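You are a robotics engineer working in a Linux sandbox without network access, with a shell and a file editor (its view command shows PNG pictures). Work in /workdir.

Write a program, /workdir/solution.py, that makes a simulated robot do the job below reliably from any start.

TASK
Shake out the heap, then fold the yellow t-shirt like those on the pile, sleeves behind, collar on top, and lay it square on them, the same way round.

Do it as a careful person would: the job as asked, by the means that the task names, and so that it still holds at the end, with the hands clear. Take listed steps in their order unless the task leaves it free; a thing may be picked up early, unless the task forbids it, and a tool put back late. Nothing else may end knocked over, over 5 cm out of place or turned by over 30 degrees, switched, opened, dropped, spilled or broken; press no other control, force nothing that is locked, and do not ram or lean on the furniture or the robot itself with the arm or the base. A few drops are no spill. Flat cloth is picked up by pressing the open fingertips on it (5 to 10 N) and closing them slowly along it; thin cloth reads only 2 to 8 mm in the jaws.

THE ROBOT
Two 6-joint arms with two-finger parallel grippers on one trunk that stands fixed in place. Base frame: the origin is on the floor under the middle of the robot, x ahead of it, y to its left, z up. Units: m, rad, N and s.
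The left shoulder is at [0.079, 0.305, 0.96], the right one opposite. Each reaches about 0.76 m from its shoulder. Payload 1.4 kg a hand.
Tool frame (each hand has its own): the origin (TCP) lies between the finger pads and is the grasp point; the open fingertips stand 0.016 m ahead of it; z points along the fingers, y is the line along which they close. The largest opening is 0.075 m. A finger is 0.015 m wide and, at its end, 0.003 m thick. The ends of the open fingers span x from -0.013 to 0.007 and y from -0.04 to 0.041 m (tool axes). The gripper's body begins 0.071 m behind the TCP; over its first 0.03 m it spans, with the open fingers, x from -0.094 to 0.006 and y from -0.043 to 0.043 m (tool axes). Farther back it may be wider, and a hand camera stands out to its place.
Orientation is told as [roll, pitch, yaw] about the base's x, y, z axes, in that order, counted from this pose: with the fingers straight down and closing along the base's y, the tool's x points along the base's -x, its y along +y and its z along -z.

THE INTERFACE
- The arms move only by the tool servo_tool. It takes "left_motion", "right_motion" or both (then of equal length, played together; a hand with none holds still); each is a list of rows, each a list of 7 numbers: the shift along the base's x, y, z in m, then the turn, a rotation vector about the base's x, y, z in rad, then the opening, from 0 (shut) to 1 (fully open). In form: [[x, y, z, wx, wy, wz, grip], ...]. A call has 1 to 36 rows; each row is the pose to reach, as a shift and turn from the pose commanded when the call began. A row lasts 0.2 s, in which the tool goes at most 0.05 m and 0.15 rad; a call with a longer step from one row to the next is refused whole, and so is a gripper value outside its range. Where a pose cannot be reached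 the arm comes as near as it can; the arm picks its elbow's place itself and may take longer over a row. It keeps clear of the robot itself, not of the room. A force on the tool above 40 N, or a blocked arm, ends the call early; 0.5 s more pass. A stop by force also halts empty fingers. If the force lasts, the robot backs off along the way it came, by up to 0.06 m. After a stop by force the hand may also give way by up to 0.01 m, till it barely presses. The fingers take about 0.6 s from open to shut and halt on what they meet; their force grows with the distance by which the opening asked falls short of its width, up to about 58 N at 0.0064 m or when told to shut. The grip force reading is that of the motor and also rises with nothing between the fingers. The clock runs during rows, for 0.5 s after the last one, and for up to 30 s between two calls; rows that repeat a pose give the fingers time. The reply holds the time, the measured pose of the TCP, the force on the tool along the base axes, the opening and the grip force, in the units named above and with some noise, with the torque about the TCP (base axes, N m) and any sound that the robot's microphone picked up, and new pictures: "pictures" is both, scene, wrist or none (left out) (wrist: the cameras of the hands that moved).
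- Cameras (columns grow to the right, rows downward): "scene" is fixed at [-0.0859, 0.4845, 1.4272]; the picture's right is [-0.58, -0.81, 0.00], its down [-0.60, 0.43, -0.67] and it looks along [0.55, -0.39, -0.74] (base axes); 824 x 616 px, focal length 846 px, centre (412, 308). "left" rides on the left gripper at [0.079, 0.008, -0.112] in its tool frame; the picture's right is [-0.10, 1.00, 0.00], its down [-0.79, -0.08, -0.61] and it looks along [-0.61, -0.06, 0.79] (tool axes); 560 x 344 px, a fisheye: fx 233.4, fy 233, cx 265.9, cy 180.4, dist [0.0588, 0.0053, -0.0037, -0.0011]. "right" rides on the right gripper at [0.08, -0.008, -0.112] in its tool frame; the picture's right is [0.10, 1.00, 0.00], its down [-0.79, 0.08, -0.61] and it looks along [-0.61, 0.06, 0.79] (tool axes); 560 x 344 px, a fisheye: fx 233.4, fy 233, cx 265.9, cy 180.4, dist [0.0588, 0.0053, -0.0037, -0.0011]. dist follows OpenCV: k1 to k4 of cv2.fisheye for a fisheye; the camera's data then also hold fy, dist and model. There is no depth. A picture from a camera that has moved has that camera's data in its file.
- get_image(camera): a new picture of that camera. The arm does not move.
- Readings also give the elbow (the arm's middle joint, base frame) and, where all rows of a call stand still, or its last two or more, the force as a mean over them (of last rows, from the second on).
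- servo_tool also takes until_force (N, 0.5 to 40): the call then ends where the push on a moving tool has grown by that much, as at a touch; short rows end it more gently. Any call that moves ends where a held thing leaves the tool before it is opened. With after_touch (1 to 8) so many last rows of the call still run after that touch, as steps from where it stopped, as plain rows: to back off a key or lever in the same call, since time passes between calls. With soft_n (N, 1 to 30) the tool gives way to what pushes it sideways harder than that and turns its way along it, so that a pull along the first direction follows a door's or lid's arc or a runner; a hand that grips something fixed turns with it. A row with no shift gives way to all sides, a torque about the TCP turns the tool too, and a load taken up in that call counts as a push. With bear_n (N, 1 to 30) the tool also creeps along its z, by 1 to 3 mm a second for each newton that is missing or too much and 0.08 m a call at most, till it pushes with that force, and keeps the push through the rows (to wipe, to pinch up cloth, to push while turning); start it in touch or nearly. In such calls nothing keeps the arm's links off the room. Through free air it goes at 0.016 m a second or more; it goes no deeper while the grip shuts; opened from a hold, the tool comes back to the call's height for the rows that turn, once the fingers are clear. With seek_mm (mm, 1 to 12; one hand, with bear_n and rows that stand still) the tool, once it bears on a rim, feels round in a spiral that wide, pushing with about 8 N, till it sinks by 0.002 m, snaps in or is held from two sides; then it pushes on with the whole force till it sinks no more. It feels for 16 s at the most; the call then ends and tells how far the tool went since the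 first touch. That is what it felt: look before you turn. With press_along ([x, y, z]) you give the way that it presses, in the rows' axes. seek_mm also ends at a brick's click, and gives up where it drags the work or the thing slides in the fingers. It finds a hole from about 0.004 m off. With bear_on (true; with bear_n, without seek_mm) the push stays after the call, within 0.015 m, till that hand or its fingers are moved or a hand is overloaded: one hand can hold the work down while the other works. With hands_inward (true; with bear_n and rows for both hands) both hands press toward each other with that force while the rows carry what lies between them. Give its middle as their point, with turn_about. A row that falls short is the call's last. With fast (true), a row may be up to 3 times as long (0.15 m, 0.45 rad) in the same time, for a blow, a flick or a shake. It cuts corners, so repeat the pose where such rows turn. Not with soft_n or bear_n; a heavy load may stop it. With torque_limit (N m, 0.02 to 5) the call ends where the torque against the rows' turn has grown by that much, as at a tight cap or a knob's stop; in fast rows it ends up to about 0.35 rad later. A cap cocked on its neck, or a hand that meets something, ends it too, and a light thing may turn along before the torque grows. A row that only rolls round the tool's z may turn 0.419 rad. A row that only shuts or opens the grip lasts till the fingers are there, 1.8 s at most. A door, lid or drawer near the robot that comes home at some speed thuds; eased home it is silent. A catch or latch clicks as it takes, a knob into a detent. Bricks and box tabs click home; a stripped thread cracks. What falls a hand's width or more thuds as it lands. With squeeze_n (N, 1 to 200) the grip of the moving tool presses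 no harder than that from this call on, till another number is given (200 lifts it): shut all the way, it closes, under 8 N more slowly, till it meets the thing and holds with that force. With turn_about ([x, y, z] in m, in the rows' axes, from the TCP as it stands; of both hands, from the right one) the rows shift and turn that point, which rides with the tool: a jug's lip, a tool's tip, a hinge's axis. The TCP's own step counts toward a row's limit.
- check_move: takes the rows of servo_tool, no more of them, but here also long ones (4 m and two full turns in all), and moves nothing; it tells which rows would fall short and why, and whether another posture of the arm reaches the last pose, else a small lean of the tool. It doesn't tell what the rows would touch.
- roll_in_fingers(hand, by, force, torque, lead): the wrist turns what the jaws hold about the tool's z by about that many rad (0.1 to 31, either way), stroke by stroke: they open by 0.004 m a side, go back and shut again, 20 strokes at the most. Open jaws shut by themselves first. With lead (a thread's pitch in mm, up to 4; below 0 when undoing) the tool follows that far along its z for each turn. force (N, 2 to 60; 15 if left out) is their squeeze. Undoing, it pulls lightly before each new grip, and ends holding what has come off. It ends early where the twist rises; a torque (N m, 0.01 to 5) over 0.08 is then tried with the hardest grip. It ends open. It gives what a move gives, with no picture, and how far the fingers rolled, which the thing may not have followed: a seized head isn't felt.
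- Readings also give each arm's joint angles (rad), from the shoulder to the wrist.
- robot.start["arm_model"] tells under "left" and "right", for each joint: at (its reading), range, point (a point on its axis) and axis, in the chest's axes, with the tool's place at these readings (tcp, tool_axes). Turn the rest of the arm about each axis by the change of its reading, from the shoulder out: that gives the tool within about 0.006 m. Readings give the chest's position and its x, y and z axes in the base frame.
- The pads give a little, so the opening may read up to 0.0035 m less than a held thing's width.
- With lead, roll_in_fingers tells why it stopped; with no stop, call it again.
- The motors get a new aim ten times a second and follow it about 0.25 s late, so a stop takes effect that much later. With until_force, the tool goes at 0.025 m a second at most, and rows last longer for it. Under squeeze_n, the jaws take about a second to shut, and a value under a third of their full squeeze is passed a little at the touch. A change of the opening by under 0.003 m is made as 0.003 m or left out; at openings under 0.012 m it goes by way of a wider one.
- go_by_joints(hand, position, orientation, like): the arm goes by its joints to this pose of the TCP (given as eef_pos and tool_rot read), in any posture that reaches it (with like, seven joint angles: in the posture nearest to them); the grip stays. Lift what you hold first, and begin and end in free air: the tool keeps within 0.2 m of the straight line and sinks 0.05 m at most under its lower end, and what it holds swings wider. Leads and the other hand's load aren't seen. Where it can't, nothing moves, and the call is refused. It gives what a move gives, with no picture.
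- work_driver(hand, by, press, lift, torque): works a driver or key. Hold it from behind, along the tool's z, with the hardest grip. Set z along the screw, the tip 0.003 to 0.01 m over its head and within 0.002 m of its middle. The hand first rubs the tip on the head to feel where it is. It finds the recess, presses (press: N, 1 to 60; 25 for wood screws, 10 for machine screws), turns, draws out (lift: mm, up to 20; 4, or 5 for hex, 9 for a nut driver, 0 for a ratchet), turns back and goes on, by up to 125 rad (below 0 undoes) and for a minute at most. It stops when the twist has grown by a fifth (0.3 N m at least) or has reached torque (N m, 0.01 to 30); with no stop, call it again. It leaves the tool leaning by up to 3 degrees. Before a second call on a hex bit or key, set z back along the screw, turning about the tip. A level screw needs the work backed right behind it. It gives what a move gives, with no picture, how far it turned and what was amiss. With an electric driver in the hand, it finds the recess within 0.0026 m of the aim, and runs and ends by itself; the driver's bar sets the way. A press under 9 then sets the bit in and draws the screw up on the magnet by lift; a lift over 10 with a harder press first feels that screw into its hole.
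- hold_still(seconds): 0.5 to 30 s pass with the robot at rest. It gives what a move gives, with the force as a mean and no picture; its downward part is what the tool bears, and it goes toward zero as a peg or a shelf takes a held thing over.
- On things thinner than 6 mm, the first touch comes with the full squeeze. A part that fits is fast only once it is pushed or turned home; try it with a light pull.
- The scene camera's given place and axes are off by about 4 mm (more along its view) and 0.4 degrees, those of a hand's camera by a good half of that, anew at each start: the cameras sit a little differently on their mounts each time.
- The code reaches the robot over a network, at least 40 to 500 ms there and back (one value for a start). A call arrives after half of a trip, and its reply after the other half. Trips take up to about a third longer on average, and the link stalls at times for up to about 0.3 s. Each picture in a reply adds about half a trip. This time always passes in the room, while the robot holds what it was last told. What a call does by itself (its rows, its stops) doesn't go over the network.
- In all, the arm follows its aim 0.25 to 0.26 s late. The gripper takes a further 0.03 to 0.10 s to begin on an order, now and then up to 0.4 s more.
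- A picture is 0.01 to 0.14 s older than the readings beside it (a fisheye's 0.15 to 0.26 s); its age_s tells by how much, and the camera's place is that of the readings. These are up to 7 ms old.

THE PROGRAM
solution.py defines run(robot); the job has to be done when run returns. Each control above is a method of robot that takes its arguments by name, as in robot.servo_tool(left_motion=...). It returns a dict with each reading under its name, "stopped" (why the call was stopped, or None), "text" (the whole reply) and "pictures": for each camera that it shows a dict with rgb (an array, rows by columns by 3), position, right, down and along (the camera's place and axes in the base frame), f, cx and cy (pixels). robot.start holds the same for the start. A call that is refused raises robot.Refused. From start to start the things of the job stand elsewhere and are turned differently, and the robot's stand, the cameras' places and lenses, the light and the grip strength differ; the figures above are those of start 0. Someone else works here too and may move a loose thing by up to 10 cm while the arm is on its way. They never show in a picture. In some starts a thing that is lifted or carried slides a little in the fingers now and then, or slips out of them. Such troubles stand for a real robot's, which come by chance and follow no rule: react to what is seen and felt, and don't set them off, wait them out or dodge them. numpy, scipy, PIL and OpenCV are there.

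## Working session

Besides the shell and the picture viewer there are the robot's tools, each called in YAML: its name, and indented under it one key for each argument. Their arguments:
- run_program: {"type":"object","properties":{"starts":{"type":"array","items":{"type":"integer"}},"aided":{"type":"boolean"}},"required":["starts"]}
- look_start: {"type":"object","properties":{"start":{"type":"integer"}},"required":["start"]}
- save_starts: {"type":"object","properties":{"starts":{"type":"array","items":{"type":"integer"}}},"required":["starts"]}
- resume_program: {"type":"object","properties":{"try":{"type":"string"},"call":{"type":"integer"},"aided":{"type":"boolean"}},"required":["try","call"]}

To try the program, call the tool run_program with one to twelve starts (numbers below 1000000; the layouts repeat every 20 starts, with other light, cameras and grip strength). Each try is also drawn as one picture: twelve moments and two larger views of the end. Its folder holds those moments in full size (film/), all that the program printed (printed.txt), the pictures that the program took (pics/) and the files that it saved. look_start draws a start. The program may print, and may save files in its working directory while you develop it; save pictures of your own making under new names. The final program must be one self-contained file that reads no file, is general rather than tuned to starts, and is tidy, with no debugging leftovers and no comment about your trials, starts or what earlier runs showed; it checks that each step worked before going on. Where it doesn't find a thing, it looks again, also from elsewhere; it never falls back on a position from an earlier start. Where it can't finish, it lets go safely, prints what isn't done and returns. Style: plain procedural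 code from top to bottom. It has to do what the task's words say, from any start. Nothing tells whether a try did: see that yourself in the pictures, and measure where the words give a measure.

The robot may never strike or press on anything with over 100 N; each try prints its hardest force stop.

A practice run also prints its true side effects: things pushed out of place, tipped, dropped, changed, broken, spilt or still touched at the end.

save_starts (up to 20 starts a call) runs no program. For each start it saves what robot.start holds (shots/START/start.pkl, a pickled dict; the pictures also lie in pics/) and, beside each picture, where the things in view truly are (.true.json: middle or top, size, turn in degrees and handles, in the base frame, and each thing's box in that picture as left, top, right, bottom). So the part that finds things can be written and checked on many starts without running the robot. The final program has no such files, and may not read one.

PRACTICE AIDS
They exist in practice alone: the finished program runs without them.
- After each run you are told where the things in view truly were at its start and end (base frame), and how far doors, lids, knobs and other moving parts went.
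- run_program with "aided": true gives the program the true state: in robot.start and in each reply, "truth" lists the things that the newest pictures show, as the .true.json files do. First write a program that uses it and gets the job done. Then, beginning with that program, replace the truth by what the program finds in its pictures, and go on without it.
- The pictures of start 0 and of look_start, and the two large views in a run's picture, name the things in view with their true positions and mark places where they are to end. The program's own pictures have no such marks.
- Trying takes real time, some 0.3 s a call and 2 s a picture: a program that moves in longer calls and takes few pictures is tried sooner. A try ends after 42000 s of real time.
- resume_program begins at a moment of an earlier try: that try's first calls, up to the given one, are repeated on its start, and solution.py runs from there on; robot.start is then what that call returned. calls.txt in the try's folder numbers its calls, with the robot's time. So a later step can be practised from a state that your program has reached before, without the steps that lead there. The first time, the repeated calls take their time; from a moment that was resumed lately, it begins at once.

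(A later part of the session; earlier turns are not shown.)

```bash
cd /workdir/dev; cat devlog.py m3.py
```

```text
def keep(hand, tag, r):  #DEV
    for t in r.get("truth") or []:  #DEV
        if t["name"].startswith("yellow"): S["truth"] = t  #DEV
        if "white" in t["name"]: S["true pile"] = t  #DEV
    S["n"] = S.get("n", 0) + 1  #DEV
    r = {**S["reply"], **r}  #DEV
    d = dict(hand=hand, cam=r["pictures"][hand], truth=r.get("truth"), tag=tag, t=r["t"], eps=np.linalg.solve(S["weight"], S["evidence"]), weight=S["weight"], evidence=S["evidence"], pile=S.get("true pile"), frame=S.get("frame"))  #DEV
    if hand != "scene": d.update(pose=measured(hand), q=r[hand + "_joint angles"], opening=r[hand + "_opening"])  #DEV
    pickle.dump(d, open("shot_%03d_%03d_%s_%s.pkl" % (S["n"], int(r["t"]), hand, tag), "wb"))  #DEV
    t = S.get("truth", {})  #DEV
    for u in r.get("truth") or []:  #DEV
        if "folded" in u["name"] and tag != "hover": log("   ", u["name"], u["centre"], u["yaw"], u["tilt"])  #DEV
    if tag not in ("hover", "shut"): log("SNAP", S["n"], tag, hand, t.get("own_corners"), t.get("neck"), t.get("lies_open"), t.get("top_z"))  #DEV
#DEV
#DEV
def snap(hand, tag):  #DEV
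    keep(hand, tag, S["robot"].get_image(camera=hand))  #DEV
#DEV
#DEV
# ---------------------------------------------------------------- looking and handling

def parking():
    return {"right": swing("right", pose_at("right", np.array([0.38, -0.23, 0.98]), 0.3), 0.1)}


def look(spin, tag=""):
    """A picture from the left arm's lookout posture, turned by spin, with the right arm out of the way."""
    play({"left": swing("left", forward("left", LOOKOUT + [spin, 0, 0, 0, 0, 0]), 0.1), **parking()}, rest=2)
    return picture("left", tag)


def spin_for(xy):
    return float(np.clip(azimuth("left", xy) + 0.25, 0, 2.1))


def overview(tag, z=TABLE_Z + 0.004, spin=0.0):
    """A map with the whole shirt on it, from as many sides as that takes."""
    cams = []
    for extra in (0, 0.4, -0.35, 0.9, 1.6):
        cams.append(look(min(spin + extra, 2.3), tag if not cams else "more"))
        view = read_view(cams, z)
        found = view["patch"].sum() * CELL ** 2 > 0.01
        if found and (len(cams) > 2 or not (grown(view["patch"], 0.006) & view["unseen"]).any()):
            return view
    raise Trouble("the shirt is not to be seen")


def press_and_close(stances):
    """Presses the open fingertips on the cloth with about 8 N and closes them along it."""
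    rows, grips = {}, {h: opening / WIDEST for h, (*_, opening) in stances.items()}
    for h, (p, R, _, _) in stances.items():
        high, near, deep = ((p + z * UP, R) for z in (0.032, 0.012, 0.007 * norm(R[:2, 2]) - 0.006))
        rows[h] = swing(h, high, grips[h]) + line(high, near, grips[h], 0.021) + line(near, deep, grips[h], 0.007)
    play(rows, pressing=True)
    for _ in range(4):
        lack = {h: 8 - S["reply"][h + "_force"][2] for h in stances}
        rows = {h: [(S["origin"][h][0] - np.clip(lack[h] / 1200, -0.008, 0.006) * UP, R, grips[h])]
                for h, (_, R, _, _) in stances.items() if abs(lack[h]) > 3}
        if not rows:
            break
        play(rows, pressing=True)
    play({h: [(S["origin"][h][0] + at(axis, 0) * opening / 2 * slid, R, grips[h] * (1 - shut))
              for slid, shut in ((0.5, 0.25), (0.75, 0.5), (1, 0.75), (1, 1))]
          for h, (_, R, axis, opening) in stances.items()}, pressing=True)


def pinch(view, grasps, bite=0.022, lean=0.0, rolls=None, doubt=0.01):
    """grasps: hand -> (a point on the cloth's edge, the way into the cloth). Gives the bite that took hold.

    Each hand corrects its aim by a close picture. One that comes up empty looks again and bites deeper.
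    """
    middle = np.mean([edge for edge, _ in grasps.values()], 0)
    shifts = {h: np.zeros(2) for h in grasps}
    rolls = dict(rolls or {h: 0 for h in grasps})

    def stance_of(h, depth=bite, dip=0.09):
        edge, way = grasps[h]
        found = stance(h, edge + shifts[h], way, depth, lean * unit(middle - edge), rolls[h], dip)
        if not found:
            raise Trouble("the shirt's edge is out of reach")
        rolls[h] = wrap(split(found[1])[0] - azimuth(h, found[0]))
        return found

    rows = {}
    for h in grasps:
        *pose, _, opening = stance_of(h)
        high = lifted(h, pose, 0.11)
        rows[h] = swing(h, high, opening / WIDEST) + line(high, lifted(h, pose, 0.06), opening / WIDEST, 0.03)
        log("PINCH", h, grasps[h], split(pose[1]), "r %.3f" % norm(pose[0][:2] - BASE[h][:2]), "opening %.3f" % opening)  #DEV
    for depth, dip in ((bite, 0.09), (bite + 0.013, 0.16), (bite + 0.026, 0.04)):
        play(rows, rest=1)
        for h in rows:
            before = shifts[h]
            shifts[h], agreement = shift_of(view, picture(h, "hover"), grasps[h][0], 0.08)
            log("shift", h, shifts[h], "agree %.2f" % agreement)  #DEV
            if norm(shifts[h] - before) > 0.025:
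                play({h: swing(h, lifted(h, stance_of(h)[:2], 0.06), S["grip"][h])}, rest=2)
                shifts[h], agreement = shift_of(view, picture(h, "hover"), grasps[h][0], 0.08)
                log("shift again", h, shifts[h], "agree %.2f" % agreement)  #DEV
            if agreement < 0.5:
                raise Trouble("the shirt is not where it lay")
            if depth == bite:
                learn(view, grasps[h][0], shifts[h], doubt if h == "left" else 2 * doubt)
        log("eps", np.linalg.solve(S["weight"], S["evidence"]))  #DEV
        press_and_close({h: stance_of(h, depth, dip) for h in rows})
        rows = {h: line(S["origin"][h], lifted(h, measured(h), 0.07), 0.7, least=4) for h in rows if not holds(h)}
        if not rows:
            return depth
        log("EMPTY", list(rows))  #DEV
    raise Trouble("the fingers got no hold on the shirt")


def release(hands, away=(0, 0), opening=0.035, sweep=(0, 0)):
    """Opens the hands and lifts them off. With sweep, they first stroke the edge that they held down flat."""
    rows, grip = {}, opening / WIDEST
    for h in hands:
        p, R = S["origin"][h]
        rows[h] = [(p + k * 0.001 * UP, R, grip) for k in (1, 2, 3)]
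        if norm(sweep):
            p, R = pose_at(h, p + at(sweep, 0.006), *split(R))
            rows[h] += line(rows[h][-1], (p, R), grip, 0.02)
        out = pose_at(h, p - (0.025 + 0.04 * norm(R[:2, 2])) * R[:, 2] + at(away, 0), *split(R))
        rows[h] += line(rows[h][-1], out, grip, 0.02) + line(out, lifted(h, out, 0.08), grip)
    play(rows)


def let_go():
    """Puts down what the hands still hold, well on the table, and takes them up from it."""
    for _ in range(3):
        try:
            high = [h for h in HANDS if holds(h) and fingertips(h)[2] > ground(fingertips(h)[:2]) + 0.07]
            if high:
                middle = np.mean([measured(h)[0] for h in high], 0)
                move = at([0.44, 0.28 if "left" in high else 0.15], middle[2]) - middle
                plans = {}
                for h in high:
                    p = measured(h)[0] + move
                    low = at(p, TABLE_Z + 0.05)
                    plans[h] = ([p], pose_at(h, low, turned_yaw(h, low, 0)))
                carry(plans)
            busy = [h for h in HANDS if S["grip"][h] == 0 or fingertips(h)[2] < TABLE_Z + 0.09]
            if busy:
                release(busy)
            return
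        except Trouble as trouble:
            print("While letting go:", trouble)
    play({h: [(*S["origin"][h], 0.5)] * 3 for h in HANDS})


def lay(tops, ends):
    """Lifts the shirt to the tops, shakes it there and draws it out over the table to the ends."""
    hands = list(tops)

    def yaw_for(h, places):
        if len(hands) == 1:
            return 0.0
        now = measured("left")[0] - measured("right")[0]
        return turned_yaw(h, places[h], wrap(bearing(places["left"] - places["right"]) - bearing(now)))

    drag = np.mean([ends[h] - tops[h][:2] for h in hands], 0)
    high = {h: pose_at(h, tops[h], yaw_for(h, tops)) for h in hands}
    low = {h: pose_at(h, at(ends[h], TABLE_Z + 0.032), yaw_for(h, ends), -0.5 * unit(drag)) for h in hands}
    carry({h: ([measured(h)[0] + 0.1 * UP], high[h]) for h in hands})
    jerk = at(0.06 * unit(drag), -0.1)
    move_held({h: [(p + k * jerk, R, 0) for k in (1, 1, 0, 0, 1, 1, 0, 0, 0)] for h, (p, R) in high.items()}, fast=True)
    snap("scene", "hang")  #DEV
    carry({h: ([at(tops[h], TABLE_Z + 0.028 + 0.9 * norm(drag))], low[h]) for h in hands})
    return unit(drag)


def both(middle, across, span):
    """Places for the two hands, span apart on a line in the direction across."""
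    reach = np.zeros(len(middle))
    reach[:2] = span / 2 * heading(across)
    return {"left": middle + reach, "right": middle - reach}


def turn_over(hands, way, steps, lean, step):
    """Carries the held edge through steps of distance along way and height; the fingers end leaning back."""
    plans = {}
    for h in hands:
        R, tip = measured(h)[1], fingertips(h)
        yaw, tilt = split(R)
        kept = tilt - (tilt @ way) * way if len(hands) > 1 else np.zeros(2)
        tips = [tip + at(gone * way, height) for gone, height in steps]
        R_end = pose_at(h, tips[-1] + 0.016 * UP, yaw, kept - lean * way)[1]
        points = [p - 0.016 * unit(R[:, 2] + (R_end - R)[:, 2] * (k + 1) / len(tips)) for k, p in enumerate(tips)]
        plans[h] = (points[:-1], pose_at(h, points[-1], yaw, split(R_end)[1]))
    carry(plans, step)
```

```bash
cd /workdir/dev; cat m4.py
```

```text
# ---------------------------------------------------------------- shaking out

def share_out(first, second):
    """Gives each of two grasps to the hand that can take it without the arms meeting; or None."""
    best = (0.05, None)
    for grasps in (dict(left=first, right=second), dict(left=second, right=first)):
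        across = unit(grasps["left"][0] - grasps["right"][0])
        found = {h: stance(h, edge + 0.01 * heading(azimuth(h, edge)), way, 0.025, -0.15 * side * across)
                 for (h, (edge, way)), side in zip(grasps.items(), (1, -1))}
        if all(found.values()) and across[1] > 0:
            gap = clearance({h: v[:2] for h, v in found.items()})
            log("   room", gap)  #DEV
            if gap > best[0]:
                best = (gap, grasps)
    return best[1]


def nearest(tips, xy):
    return min(tips, key=lambda tip: norm(tip[0] - xy))[:2]


def lay_by_tip(view, tips, held, tried):
    """Hangs the shirt from one tip and draws it out in a strip, which has its farthest corner for its other end."""
    held = np.array(held if held else [view["outline"].mean(0)])

    def cost(tip):
        edge, _, blunt = tip
        awkward = abs(norm(edge - BASE["left"][:2]) - 0.38) > 0.17
        return blunt - 0.5 * norm(held - edge).min() + 0.2 * awkward + sum(norm(xy - edge) < 0.04 for xy in tried)

    grasp = next(((edge, way) for edge, way, _ in sorted(tips, key=cost) if stance("left", edge, way, 0.033)), None)
    if not grasp:
        raise Trouble("the shirt is out of reach")
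    tried.append(grasp[0])
    pinch(view, {"left": grasp}, 0.033, doubt=0.02)
    tried.clear()
    way = lay({"left": np.array([0.42, 0.6, 1.34])}, {"left": np.array([0.42, 0.07])})
    held = [fingertips("left")[:2]]
    release(["left"], 0.015 * way)
    return held


def take_pair(view, grasps, ends, bite=0.022):
    """Pinches with both hands, their wrists set against the turn that they will make on the way to the ends."""
    turn = wrap(bearing(ends["left"] - ends["right"]) - bearing(grasps["left"][0] - grasps["right"][0]))
    rolls = {h: (azimuth(h, ends[h]) - azimuth(h, grasps[h][0]) - turn) / 2 for h in HANDS}
    pinch(view, grasps, bite, lean=0.15, rolls=rolls)
    return norm(fingertips("left") - fingertips("right"))


def lay_by_pair(view, grasps, end):
    """Hangs the shirt from two tips and lays it away from the robot, so that what hung down lies near."""
    top, end = np.array([0.26, 0.3, 1.21]), np.array(end)
    span = min(take_pair(view, grasps, both(end, 1.31, 0.45), 0.028) - 0.005, 0.46)
    way = lay(both(top, 1.31, span), both(end, 1.31, span))
    held = [fingertips(h)[:2] for h in HANDS]
    release(HANDS, 0.015 * way)
    return held


def lay_by_hem(view, grasps):
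    """Hangs the shirt from its hem and lays it flat toward the robot."""
    top, end, span = np.array([0.67, 0.19, 1.23]), np.array([0.272, 0.305]), SHIRT_WIDTH - 0.035
    span = min(take_pair(view, grasps, both(end, 1.29, span)) + 0.04, span)
    way = lay(both(top, 1.29, span), both(end, 1.29, span))
    held = [fingertips(h)[:2] for h in HANDS]
    release(HANDS, 0.015 * way)
    return held


def change_hands(view, grasps):
    """Lays the hem down so that each hand can take the corner that the other one had."""
    top, end, span = np.array([0.33, 0.43, 1.2]), np.array([0.39, 0.3]), SHIRT_WIDTH - 0.035
    span = min(take_pair(view, grasps, both(end, 1.05, span)) + 0.02, span)
    way = lay(both(top, 1.1, span), both(end, 1.05, span))
    pivot = fingertips("right")[:2]
    release(["right"], 0.015 * way)
    play(parking())
    arc = [at(pivot + (span - 0.01) * heading(a), TABLE_Z + 0.035) for a in np.linspace(1.05, -0.8, 7)[1:]]
    carry({"left": (arc[:-1], pose_at("left", arc[-1], turned_yaw("left", arc[-1], -1.85)))}, 0.035)
    held = [pivot, fingertips("left")[:2]]
    release(["left"], 0.015 * unit(arc[-1] - arc[-2])[:2])
    return held


def edge_near(view, xy, way):
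    """A grasp on the edge that lies just behind xy."""
    u, w = local(view["outline"], (xy - 0.02 * way, way)).T
    return view["outline"][np.argmin(np.hypot(2 * u, w))], way


def lies_flat(view, frame, tries):
    patch = view["patch"]
    body = share(patch, frame, (-0.14, 0.14), (0.008, 0.36))
    corner = min(share(patch, frame, (s * 0.125, s * 0.145), (0.005, 0.025)) for s in (1, -1))
    length = min(ends_at(view, frame, s * 0.075)[1] for s in (1, -1))
    sleeve = min(share(patch, frame, (s * 0.165, s * 0.215), (0.22, 0.42)) for s in (1, -1))
    log("FLAT? body %.3f corner %.2f length %.3f sleeve %.2f" % (body, corner, length, sleeve), frame)  #DEV
    return body > 0.99 and corner > 0.7 and length > SHIRT_LENGTH - 0.03 and sleeve > (0.08 if tries < 3 else 0.02)


def choose_pair(tips, held, last):
    """Grasps at the two ends of a strip; or at the point that hung lowest and the held tip farthest from it."""
    if last == "tip":
        far = max(tips, key=lambda tip: norm(tip[0] - held[0]))[:2]
        near = nearest(tips, held[0])
        log("   strip", norm(far[0] - near[0]))  #DEV
        return share_out(far, near) if norm(far[0] - near[0]) > 0.43 else None
    depths = [abs(local(tip[0], (held[0], unit(held[1] - held[0])))[0]) for tip in tips]
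    peak = tips[np.argmax(depths)][:2]
    far = nearest(tips, max(held, key=lambda xy: norm(xy - peak[0])))
    log("   peak", max(depths), peak, far)  #DEV
    return share_out(peak, far) if max(depths) > 0.17 else None


def shake_out():
    """Lifts, shakes and lays the shirt until it lies flat on its front, hem near. Gives the view and the hem's frame."""
    moves, held, tried = [], [], []
    for _ in range(25):
        if S["reply"]["t"] > S["limit"]: raise SystemError("time cap")  #DEV
        last, hems = moves[-1] if moves else None, sum(move not in ("tip", "pair") for move in moves)
        try:
            view = overview("after_%s" % last, TABLE_Z + (0.004 if last == "hem" else 0.008))
            tips = find_tips(view)
            hem = find_hem(view, tips, 0.66 if last == "hem" else 0.8)
            printed = print_of(view, view["yellow"])[1]
            log("STATE", last, "hem", hem, "print", printed)  #DEV
            grasps, move = None, "hem"
            if last == "change":
                grasps = share_out(*(edge_near(view, xy, left_of(unit(held[1] - held[0]))) for xy in held))
            elif hem:
                frame, width = hem
                squared = square_up(view, frame, (1, -1))
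                if last == "hem" and printed < 0.0003 and lies_flat(view, squared, hems):
                    return view, squared
                corners = [(world([u, ends_at(view, frame, u)[0]], frame), frame[1])
                           for u in (width / 2 - 0.02, 0.02 - width / 2)]
                grasps = share_out(*corners) if hems < 5 else None
                if grasps and (printed > 0.002) != (grasps["right"] is corners[0]):
                    move = "change"
            if not grasps and (moves[-2:] == ["tip", "tip"] or last == "pair" and moves.count("pair") < 4):
                grasps, move = choose_pair(tips, held, last), "pair"
            if not grasps:
                move, moves = "tip", moves if last == "tip" else []
            log("MOVE", move)  #DEV
            if move == "tip":
                held = lay_by_tip(view, tips, held, tried)
            elif move == "pair":
                held = lay_by_pair(view, grasps, (0.55, 0.187) if last == "tip" else (0.6, 0.21))
            else:
                held = lay_by_hem(view, grasps) if move == "hem" else change_hands(view, grasps)
            moves.append(move)
        except Trouble as trouble:
            print("While shaking out:", trouble)
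            log("TROUBLE", trouble)  #DEV
            let_go()
            moves += ["failed"] * 2
    raise Trouble("the shirt would not lie flat")


# ---------------------------------------------------------------- folding

def fold_in(view, frame, side, point, to_along, crease):
    """Turns a point of the shirt's edge over onto its back, so that the side comes to the width of the pile."""
    inward = -side * left_of(frame[1])
    bite = pinch(view, {"left": (world(point, frame), inward)})
    move = max(2 * (abs(point[0]) - bite - crease), 0.06) * inward + (to_along - point[1]) * frame[1]
    steps = [(norm(move) * (1 - math.cos(a)) / 2, 0.4 * norm(move) * math.sin(a) + 0.016 * a / np.pi)
             for a in np.linspace(0, np.pi, 7)[1:]]
    turn_over(["left"], unit(move), steps, 0.6, 0.03)
    release(["left"], 0.01 * inward)


def fold_side(view, frame, side):
    """Folds one side onto the back: the hem's corner, the sleeve, then whatever still sticks out."""
    flat = (view, frame)
    level = np.clip(outermost(view, frame, side, (0.22, 0.44))[1], 0.29, 0.35)
    for _ in range(6):
        corner, sleeve, widest = (outermost(view, frame, side, along) for along in ((0.012, 0.035), (0.2, 0.44), (0.02, 0.44)))
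        log("WIDTHS", side, np.array([side * outermost(view, frame, side, (w - 0.01, w + 0.01))[0] for w in (0.025, 0.1, 0.2, 0.3, 0.37)]), "corner", corner, "sleeve", sleeve, "widest", widest)  #DEV
        if side * corner[0] > 0.125:
            point, to_along, crease = np.array([corner[0], 0.028]), 0.043, 0.087
            log("MOVE corner", side, point)  #DEV
        elif side * sleeve[0] > 0.16:
            point, to_along, crease = sleeve, level + 0.01, 0.0785
            log("MOVE sleeve", side, point)  #DEV
        elif side * widest[0] > 0.125:
            point, to_along, crease = widest, widest[1], 0.0785
            log("MOVE tuck", side, point)  #DEV
        else:
            return view, frame
        try:
            fold_in(view, frame, side, point, to_along, crease)
        except Trouble as trouble:
            print("While folding a side:", trouble)
            log("TROUBLE", trouble)  #DEV
            let_go()
        view = overview("side")
        frame = follow(*flat, view, side)
        S["frame"] = frame  #DEV
    raise Trouble("a side would not stay folded")


def near_corners(view, frame):
    """Grasps for both hands at the near end of the narrow shirt."""
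    start = ends_at(view, frame, 0)[0]
    sides = np.array([outermost(view, frame, s, (start, start + 0.05))[0] for s in (1, -1)])
    half = np.clip((sides[0] - sides[1]) / 2 - 0.02, 0.068, 0.08)
    return {h: (world([u, ends_at(view, frame, u)[0]], frame), frame[1])
            for h, u in zip(HANDS, sides.mean() + np.array([half, -half]))}


def fold_in_half(view, frame):
    """Folds the hem onto the shoulders. Lifting it first draws the shirt nearer."""
    log("MOVE half")  #DEV
    pinch(view, near_corners(view, frame), 0.026, lean=0.3)
    turn_over(HANDS, frame[1], [(0, 0.15), (0.09, 0.16), (0.18, 0.14), (0.24, 0.08), (0.27, 0.022)], 0.3, 0.04)
    release(HANDS, 0.01 * frame[1])
    view = overview("half", TABLE_Z + 0.015)
    places = local(view["outline"], frame)
    size = np.ptp(places, axis=0)
    log("HALF", size, places.min(0), places.max(0))  #DEV
    if np.any(np.abs(size - [FOLDED_WIDTH, FOLDED_LENGTH]) > 0.06):
        raise Trouble("the fold came out askew")
    return view, (world(places.min(0) + [size[0] / 2, 0], frame), frame[1]), size


def turn_face_up(view, frame):
    """Lifts the folded shirt by its fold and lays it down on its other side."""
    log("MOVE flip")  #DEV
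    pinch(view, near_corners(view, frame), 0.03, lean=0.3, doubt=0.02)
    now = {h: measured(h) for h in HANDS}
    across = (now["left"][0] - now["right"][0])[:2]
    up, down = {}, {}
    for h, side in zip(HANDS, (1, -1)):
        y = 0.24 + side * (norm(across) / 2 + 0.002)
        yaw = split(now[h][1])[0] + np.pi / 2 - bearing(across)
        up[h] = ([now[h][0] + at(0.05 * frame[1], 0.13), now[h][0] + at(0.03 * frame[1], 0.23)],
                 pose_at(h, np.array([0.25, y, 0.985]), yaw, (0, -0.3 * side)))
        down[h] = ([np.array([0.34, y, 0.915]), np.array([0.46, y, 0.805])], pose_at(h, np.array([0.51, y, 0.772]), yaw, (-0.4, -0.3 * side)))
    carry(up, 0.04)
    carry(down, 0.03)
    release(HANDS, (0.01, 0), 0.03, (0.035, 0))


# ---------------------------------------------------------------- stacking

def pile_in(cam):
    return find_folded(read_view([cam], PILE_Z - 0.01), "pale")


def find_pile():
    """Finds the pile from above, then measures its place from close by. Gives the picture from above."""
    for spin in (1.7, 2.1, 1.3, 0.9, 1.7):
        cam = look(spin, "pile")
        pile = pile_in(cam)
        if pile and abs(spin - spin_for(pile[0])) > 0.3:
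            cam = look(spin_for(pile[0]), "pile")
            pile = pile_in(cam)
        if not pile:
            continue
        hover = pose_at("left", at(pile[0] - 0.04 * pile[1], PILE_Z + 0.08), bearing(pile[1]) + np.pi / 2)
        play({"left": swing("left", hover, 0.1)}, rest=2)
        close = colours(from_above(picture("left", "pileclose"), PILE_Z - 0.008))
        score, S["pile"] = fit_folded((close["pale"] | close["blue"]) * 1.0 - close["wood"], [pile], 0.04)
        log("PILE", pile, "close", S["pile"], score, "true", S.get("true pile"))  #DEV
        if score > 0.3:
            return cam
    raise Trouble("the pile is not to be seen")


def tow_path(start, way, pile):
    """The fingers' path and heading that bring the shirt, trailing behind them, round and straight onto the pile."""
    trail, count = 0.1, 70
    first = bearing(way)
    last = first + 2 + wrap(bearing(-pile[1]) - first - 2)
    goal = pile[0] - 0.1 * pile[1]

    def unroll(x):
        angles = np.interp(np.linspace(0, 1, count), np.linspace(0, 1, len(x) + 1), [first, *x[1:], last])
        ways = heading(angles)
        tail = start - trail * way + (np.cumsum(ways, 0) - way) * x[0] / (count - 1)
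        return tail + trail * ways, angles, np.linspace(x[0], 0, count)

    def faults(x):
        path, angles, left = unroll(x)
        flank = path - 0.05 * heading(angles) + 0.11 * left_of(heading(angles))
        return np.concatenate([
            200 * (path[-1] - goal), [x[0]],
            0.3 * np.diff(angles) / math.sqrt(x[0] / count),
            (angles - last) * np.interp(left, [0.08, 0.18, 0.28], [5, 1, 0]),
            40 * np.maximum(norm(path - BASE["left"][:2]) - 0.63, 0),
            20 * np.maximum(0.03 - off_pile(flank, pile), 0) * np.interp(left, [0.25, 0.35], [0, 1])])

    guess = [1.3 * norm(goal - start) + 0.1, *np.linspace(first, last, 16)[1:-1]]
    return unroll(least_squares(faults, guess, bounds=([0.02] + [-np.inf] * 14, np.inf)).x)


def tow(way, pile):
    """Draws the held shirt over the table to the pile's collar, and its front high over the pile's edge.

    The hand bears most of the weight there, or the shirt would drag the pile along.
    """
    path, angles, left = tow_path(fingertips("left")[:2], way, pile)
    heights = np.interp(off_pile(path, pile), [0, 0.025, 0.06, 0.1], [TOW_Z, TOW_Z - 0.015, 0.795, TABLE_Z + 0.015])
    poses = [S["origin"]["left"]]
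    yaws = split(poses[0][1])[0] + angles - angles[0]
    for xy, yaw, z in list(zip(path, yaws, heights))[1:max(2, np.sum(left > 0.15))]:
        p, R = pose_at("left", at(xy, z + 0.016), yaw, 0.7 * split(poses[-1][1])[1])
        poses.append((p - 0.016 * (UP + R[:, 2]), R))
    move_held(into_rows({"left": poses}, 0, 0.03), rest=1)


def side_error(pile, width):
    """How far the trailing shirt lies to the left of the pile, by their right edges, which are under the camera."""
    close = colours(from_above(picture("left", "towing"), PILE_Z))
    tip = local(fingertips("left")[:2], pile)[1]

    def reach(colour, along):
        strip = np.stack(np.meshgrid(np.arange(-0.135, -0.04, 0.001), np.linspace(*along, 30)), -1)
        cloth = sample(close[colour], world(strip, pile)) > 0.5
        return np.median(np.where(cloth, -strip[..., 0], 0).max(1))

    below, above = reach("pale", (-0.085, tip - 0.04)), reach("yellow", (tip + 0.02, tip + 0.1))
    log("EDGES", below, above, local(fingertips("left")[:2], pile))  #DEV
    if abs(below - FOLDED_WIDTH / 2) > 0.025:
        below = FOLDED_WIDTH / 2
    return np.clip(below - above + (width - FOLDED_WIDTH) / 2 - 0.006, -0.03, 0.03) if above else 0.0


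def set_down(pile, size, bite):
    """Draws the shirt's tail steeply up the pile's edge, so that it does not drag, and lowers the shirt about it."""
    across = local(fingertips("left")[:2], pile)[0] / 2 - side_error(pile, size[0])
    length = (FOLDED_LENGTH + size[1]) / 2 + 0.018 - bite
    arc = [(length - slack) * heading(angle) for slack, angle in ((0.06, 0.8), (0.014, 0.76), (0.011, 0.56), (0.006, 0.35), (-0.002, 0.15))]
    places = [at(world([across, FOLDED_LENGTH / 2 - gone], pile), PILE_Z + height + 0.016) for gone, height in arc]
    yaw = split(measured("left")[1])[0]
    while not allowed("left", places[-1], posed(yaw, (0, 0))) and norm(places[-1] - places[-2]) > 0.02:
        places[-1] = places[-1] + 0.002 * at(pile[1], 0.5)
    for place in places[:-1] * S.get("steps", 0):  #DEV
        carry({"left": ([], pose_at("left", place, yaw, slack=0))}, 0.03)  #DEV
        snap("left", "towing"); snap("scene", "towing")  #DEV
    if S.get("steps"): places = places[-1:]  #DEV
    carry({"left": (places[:-1], pose_at("left", places[-1], yaw, slack=0))}, 0.03)
    snap("left", "laid")  #DEV
    beyond = places[-1] - at(0.03 * pile[1], 0)
    release(["left"], opening=0.025, sweep=-0.025 * pile[1] * allowed("left", beyond, posed(yaw, (0, 0))))


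def stack(size):
    """Draws the folded shirt by its fold onto the pile and checks how it lies there."""
    above = find_pile()
    place, collar, spin = np.array([0.43, 0.24]), np.pi, 0.0
    for _ in range(4):
        view = overview("flipped", ground(place) + 0.015, spin)
        folded = find_folded(view, "yellow", collar + np.arange(-1, 1.01, 0.1))
        if not folded:
            raise Trouble("the folded shirt does not show its front")
        pile = pile_in(above)
        log("FINAL", local(folded[0], pile), wrap(bearing(folded[1]) - bearing(pile[1])), S.get("truth"), S.get("true pile"))  #DEV
        if norm(folded[0] - pile[0]) < 0.04:
            return np.abs([f(local(view["outline"], pile), 0) for f in (np.min, np.max)]) - np.array([FOLDED_WIDTH, FOLDED_LENGTH]) / 2
        log("MOVE tow")  #DEV
        edge = world([0, ends_at(view, folded, 0)[0]], folded)
        roll = wrap(bearing(folded[1]) + np.pi / 2 - azimuth("left", edge))
        try:
            bite = pinch(view, {"left": (edge, folded[1])}, 0.052, rolls={"left": roll}, doubt=0.02)
            snap("left", "pinched")  #DEV
            tow(-folded[1], S["pile"])
            snap("scene", "towing")  #DEV
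            set_down(S["pile"], size, bite)
        except Trouble as trouble:
            print("While stacking:", trouble)
            log("TROUBLE", trouble)  #DEV
            let_go()
        snap("left", "released")  #DEV
        snap("scene", "released")  #DEV
        collar = split(measured("left")[1])[0] - np.pi / 2
        place = fingertips("left")[:2] + 0.1 * heading(collar)
        spin = spin_for(pile[0] if norm(place - pile[0]) < 0.1 else place)
    raise Trouble("the folded shirt would not go onto the pile")


def run(robot):
    S.update(robot=robot, reply=robot.start, grip={h: 1.0 for h in HANDS}, pile=None,
             weight=np.eye(3) / 0.05 ** 2, evidence=np.zeros(3))
    S["origin"] = {h: measured(h) for h in HANDS}
    S["limit"] = 320  #DEV
    for _ in range(1):
        try:
            view, frame = shake_out()
            for side in (1, -1):
                view, frame = fold_side(view, frame, side)
            view, frame, size = fold_in_half(view, frame)
            turn_face_up(view, frame)
            gaps = stack(size)
            log("GAPS", gaps)  #DEV
            return
        except Trouble as trouble:
            print("Starting over:", trouble)
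            log("TROUBLE", trouble)  #DEV
            let_go()
        except Exception as e:  #DEV
            import traceback  #DEV
            log(traceback.format_exc())  #DEV
            print(repr(e))  #DEV
            return  #DEV
    print("The shirt is not folded and stacked.")
```

```bash
cd /workdir/dev; diff m1.py tmp1.py; cat ed.py; cat mk.sh; cat story.py; ls; cat /tmp/t_dry.py | head -80
```

```text
233,234c233,234
<             for tilt in sorted(np.arange(-0.56, 0.57, 0.07), key=lambda t: abs(t - wish)):
<                 cost = abs(off) + 0.6 * abs(tilt - wish) + 0.15 * abs(yaw - az - roll) + 25 * (depth - bite)
---
>             for tilt in sorted(np.arange(-0.84, 0.85, 0.07), key=lambda t: abs(t - wish)):
>                 cost = abs(off) + 0.6 * abs(tilt - wish) + 3 * max(abs(tilt) - 0.57, 0) + 0.15 * abs(yaw - az - roll) + 25 * (depth - bite)
236c236
<                     break
---
>                     continue
def sub(p,a,b,n=1):
    p='/workdir/dev/%s.py'%p
    s=open(p).read(); assert s.count(a)>=1,(p,a); assert n==0 or s.count(a)==1,('many',p,a); open(p,'w').write(s.replace(a,b))
def between(p,a,b,new):
    p='/workdir/dev/%s.py'%p
    s=open(p).read(); i=s.index(a); j=s.index(b,i+1) if b else len(s); open(p,'w').write(s[:i]+new+s[j:])
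#!/bin/bash
cd /workdir/dev; f=""; for n in m1 m2 devlog m3 m4 "$@"; do f="$f $n.py"; done; cat $f > ../solution.py
import sys,re
for d in sys.argv[1:]:
    t=0; out=[]
    for l in open(d+'/log.txt'):
        m=re.match(r'  t=([\d.]+)',l)
        if m: t=float(m[1]); continue
        l=re.sub(r'array\(|np\.float\d+','',l.strip())
        if l.startswith('MOVE'): out.append('%d:%s'%(t,l.split()[1]))
        elif l.startswith('EMPTY'): out.append('E'+''.join(h[0] for h in re.findall('left|right',l)))
        elif l.startswith('TROUBLE'): out.append('!(%s)'%l[8:].replace('a move was ','').replace('stopped: stopped in ','')[:48])
        elif l.startswith('FLAT'): out.append('[%s]'%' '.join(l.split()[2:9:2]))
        elif l.startswith('STATE') and 'hem None' not in l: out.append('H%s'%('+' if float(l.split()[-1])>0.002 else '-' if float(l.split()[-1])<0.0003 else '?'))
        elif l.startswith(('HALF','FINAL','CHECK')): out.append(l[:70])
        elif 'Error' in l and 'raise' not in l: out.append(l[:60])
    print(d.split('_')[-1],' '.join(out),'| end %d'%t)
act2.py
base.py
big.py
brief.sh
devlog.py
ed.py
fake.py
fake2.py
geo.py
lib.py
lib2.py
m1.py
m2.py
m3.py
m4.py
mk.sh
mont.py
motion.py
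near.py
old
onpile.py
pack.py
piles.pkl
pinches.py
raw.py
shapes.py
sides.py
sol019.py
story.py
t_dry.py
tmp1.py
tops.py
tow.py
truthpile.py
vision.py
x_pinch.py
x_place.py
x_probe.py
x_tow.py
zoom.py
import sys; sys.path.insert(0,'/workdir/dev')
from fake2 import *
import time
m=setup(); r=begin(m)
def stage(s): print('==',s,'%.1f'%(time.time()-t0)); m.look(0)
t0=time.time(); r.verbose='-v' in sys.argv
stage('tip'); v=view_of(m,'007_start0/shot_*heap.pkl'); held=m.lay_by_tip(v,m.find_tips(v),[],[])
stage('ends'); g=m.share_out((np.array([0.42,0.55]),np.array([0,-1.])),(np.array([0.42,0.05]),np.array([0,1.]))); held=m.lay_by_pair(v,g,(0.55,0.187))
stage('peak'); v=view_of(m,'007_start10/shot_*first.pkl'); tips=m.find_tips(v); g=m.share_out(m.nearest(tips,[0.3,0.2]),m.nearest(tips,[0.63,0.5])); held=m.lay_by_pair(v,g,(0.6,0.21))
stage('hem'); v=view_of(m,'007_start10/shot_*second.pkl'); fr,w=m.find_hem(v,m.find_tips(v),0.8); c=[(m.world([u,m.ends_at(v,fr,u)[0]],fr),fr[1]) for u in (w/2-0.02,0.02-w/2)]
g=m.share_out(*c); m.lay_by_hem(v,g)
stage('change'); held=m.change_hands(v,g)
stage('hem2'); a=m.left_of(m.unit(held[1]-held[0])); g=m.share_out((held[0]-0.02*a,a),(held[1]-0.02*a,a)); print(g); m.lay_by_hem(v,g)
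stage('sleeve'); v=view_of(m,'009_start10/shot_*laid.pkl'); fr=m.square_up(v,m.find_hem(v,m.find_tips(v),0.66)[0],(1,-1)); m.log=print; print(m.lies_flat(v,fr,1)); m.log=lambda *a:None
fr=(np.array([0.25,0.32]),m.heading(1.29-np.pi/2))
for s in (1,-1):
    stage('corner'); m.fold_in(v,fr,s,np.array([s*0.155,0.028]),0.043,0.087); stage('sleeve'); m.fold_in(v,fr,s,np.array([s*0.235,0.33]),0.34,0.0785)
stage('half'); nc=m.near_corners; m.near_corners=lambda v,fr:{h:(m.world([u,0],fr),fr[1]) for h,u in zip(m.HANDS,(0.075,-0.075))}
v2=view_of(m,'021_start21/shot_*half.pkl',0.755); m.overview=lambda *a:v2
m.fold_in_half(v,fr); stage('flip'); m.turn_face_up(v2,(m.world([0,0.16],fr),fr[1]))
v3=view_of(m,'014_start10/shot_*flipped.pkl',0.755); m.overview=lambda *a:v3
P=pickle.load(open('/tmp/piles.pkl','rb')); m.side_error=lambda *a:0.01
ims=[]
for k,t in P.items():
  for off in ((0,0),(0.012,-0.025)):
    pile=(np.array(t['centre'][:2])+off,m.heading(np.radians(t['yaw']+90))); m.S['pile']=pile; m.look(0)
    rel=m.release; m.release=lambda *a,**kw:(print('== stack',k,pile[0].round(3),m.fingertips('left').round(3),m.local(m.fingertips('left')[:2],pile).round(3),m.split(m.measured('left')[1])[1].round(2),'yaw err %.2f'%m.wrap(m.split(m.measured('left')[1])[0]-m.bearing(pile[1])-np.pi/2),kw['sweep']),rel(*a,**kw))
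    m.pinch(v3,{'left':(np.array([0.555,0.25]),np.array([-1.,0]))},0.035,rolls={'left':-1.5}); path,ang,left=m.tow_path(m.fingertips('left')[:2],np.array([1.,0]),pile)
    m.tow(np.array([1.,0]),pile); m.set_down(pile,np.array([0.19,0.225]),0.052); m.release=rel
    if off==(0,0):
        im=np.full((*m.GRID.shape[:2],3),255,np.uint8)
        for pts,col in ((path,(0,0,255)),(path-0.2*m.heading(ang),(0,160,0)),(path-0.1*m.heading(ang)+0.095*m.left_of(m.heading(ang)),(200,0,0)),(m.world(np.array([[1,1],[1,-1],[-1,-1],[-1,1],[1,1]])*[0.0945,0.1145],pile),(0,0,0)),(m.world([[0,-0.1],[0,0.3]],pile),(0,0,0))):
            cv2.polylines(im,[np.int32([px(q) for q in pts])],False,col,2)
        ims.append(crop(im,-0.2,0.8,0.1,1.0,0.55))
cv2.imwrite('/workdir/view/a.png',mont(ims,6,None,[str(k) for k in P]))
print(time.time()-t0)
```

```bash
cd /workdir; python3 dev/story.py runs/027_* | cut -c1-220 | head -150
```

```text
start24 3:tip 31:tip 57:pair El 92:pair H- 121:hem H- [1.000 0.82 0.406 0.14] 154:corner 172:sleeve 195:corner 220:sleeve 242:half HALF [0.182 0.241] [-0.1    0.137] [0.083 0.379] 267:flip FINAL [-0.455 -0.202] 2.1503192
start25 4:tip 42:tip 78:pair 113:pair H- 152:hem H+ 192:change H- 236:hem 278:tip 312:tip SystemError: time cap | end 337
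start26 3:tip 36:tip 63:pair 92:pair H- 122:hem H- [1.000 1.00 0.412 0.24] 152:corner 175:sleeve 197:corner 222:sleeve 243:half !(the shirt's edge is out of reach) | end 250
start27 3:tip 33:tip 61:pair 93:pair !(the shirt slipped out of the fingers) 123:tip 151:tip 179:pair 210:pair 239:pair H- 270:hem El H- [1.000 1.00 0.403 0.06] 311:hem SystemError: time cap | end 340
start28 3:tip 37:tip 71:pair H- 103:pair El H- 143:pair H- 176:pair 210:tip 253:tip 289:tip 321:pair SystemError: time cap | end 349
start29 3:tip 40:tip 70:pair 102:pair H- 133:hem H+ 164:change H- 207:hem 247:tip 279:tip 314:pair SystemError: time cap | end 342
start30 3:tip 28:tip 56:pair 84:pair H- 115:hem H+ 146:change H- 186:hem 220:tip 253:tip 281:pair 310:pair SystemError: time cap | end 336
start31 3:tip 37:tip 64:pair 100:pair H- 130:hem H- [1.000 1.00 0.421 0.19] 161:corner 185:sleeve 206:corner 228:sleeve 251:half HALF [0.194 0.252] [-0.112  0.137] [0.082 0.388] 272:flip FINAL [-0.484 -0.037] 2.310692959
start32 3:tip 38:tip 66:pair 95:pair H- 132:hem H- [1.000 1.00 0.424 0.41] 167:corner 191:sleeve El 216:corner 238:sleeve 261:half !(the shirt's edge is out of reach) | end 268
start34 3:tip 34:tip 62:tip 91:tip H- 117:hem 148:tip 175:tip 206:pair 233:pair H- 261:hem H- [1.000 1.00 0.421 0.28] 292:corner 315:sleeve 337:corner 361:sleeve 384:half HALF [0.198 0.252] [-0.092  0.135] [0.106 0.387] 
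start37 4:tip 37:tip 65:pair 100:pair 133:pair 165:pair H- 199:hem H- [1.000 1.00 0.419 0.35] 232:corner 256:sleeve 278:corner 305:sleeve 323:half HALF [0.196 0.248] [-0.107  0.135] [0.089 0.383] 351:flip !(the shirt's e
start39 4:tip 29:tip 57:pair 88:pair H- 116:tip 150:tip 183:pair H? 209:pair 241:pair !(the shirt's edge is out of reach) 252:tip 281:tip 315:pair SystemError: time cap | end 342
```

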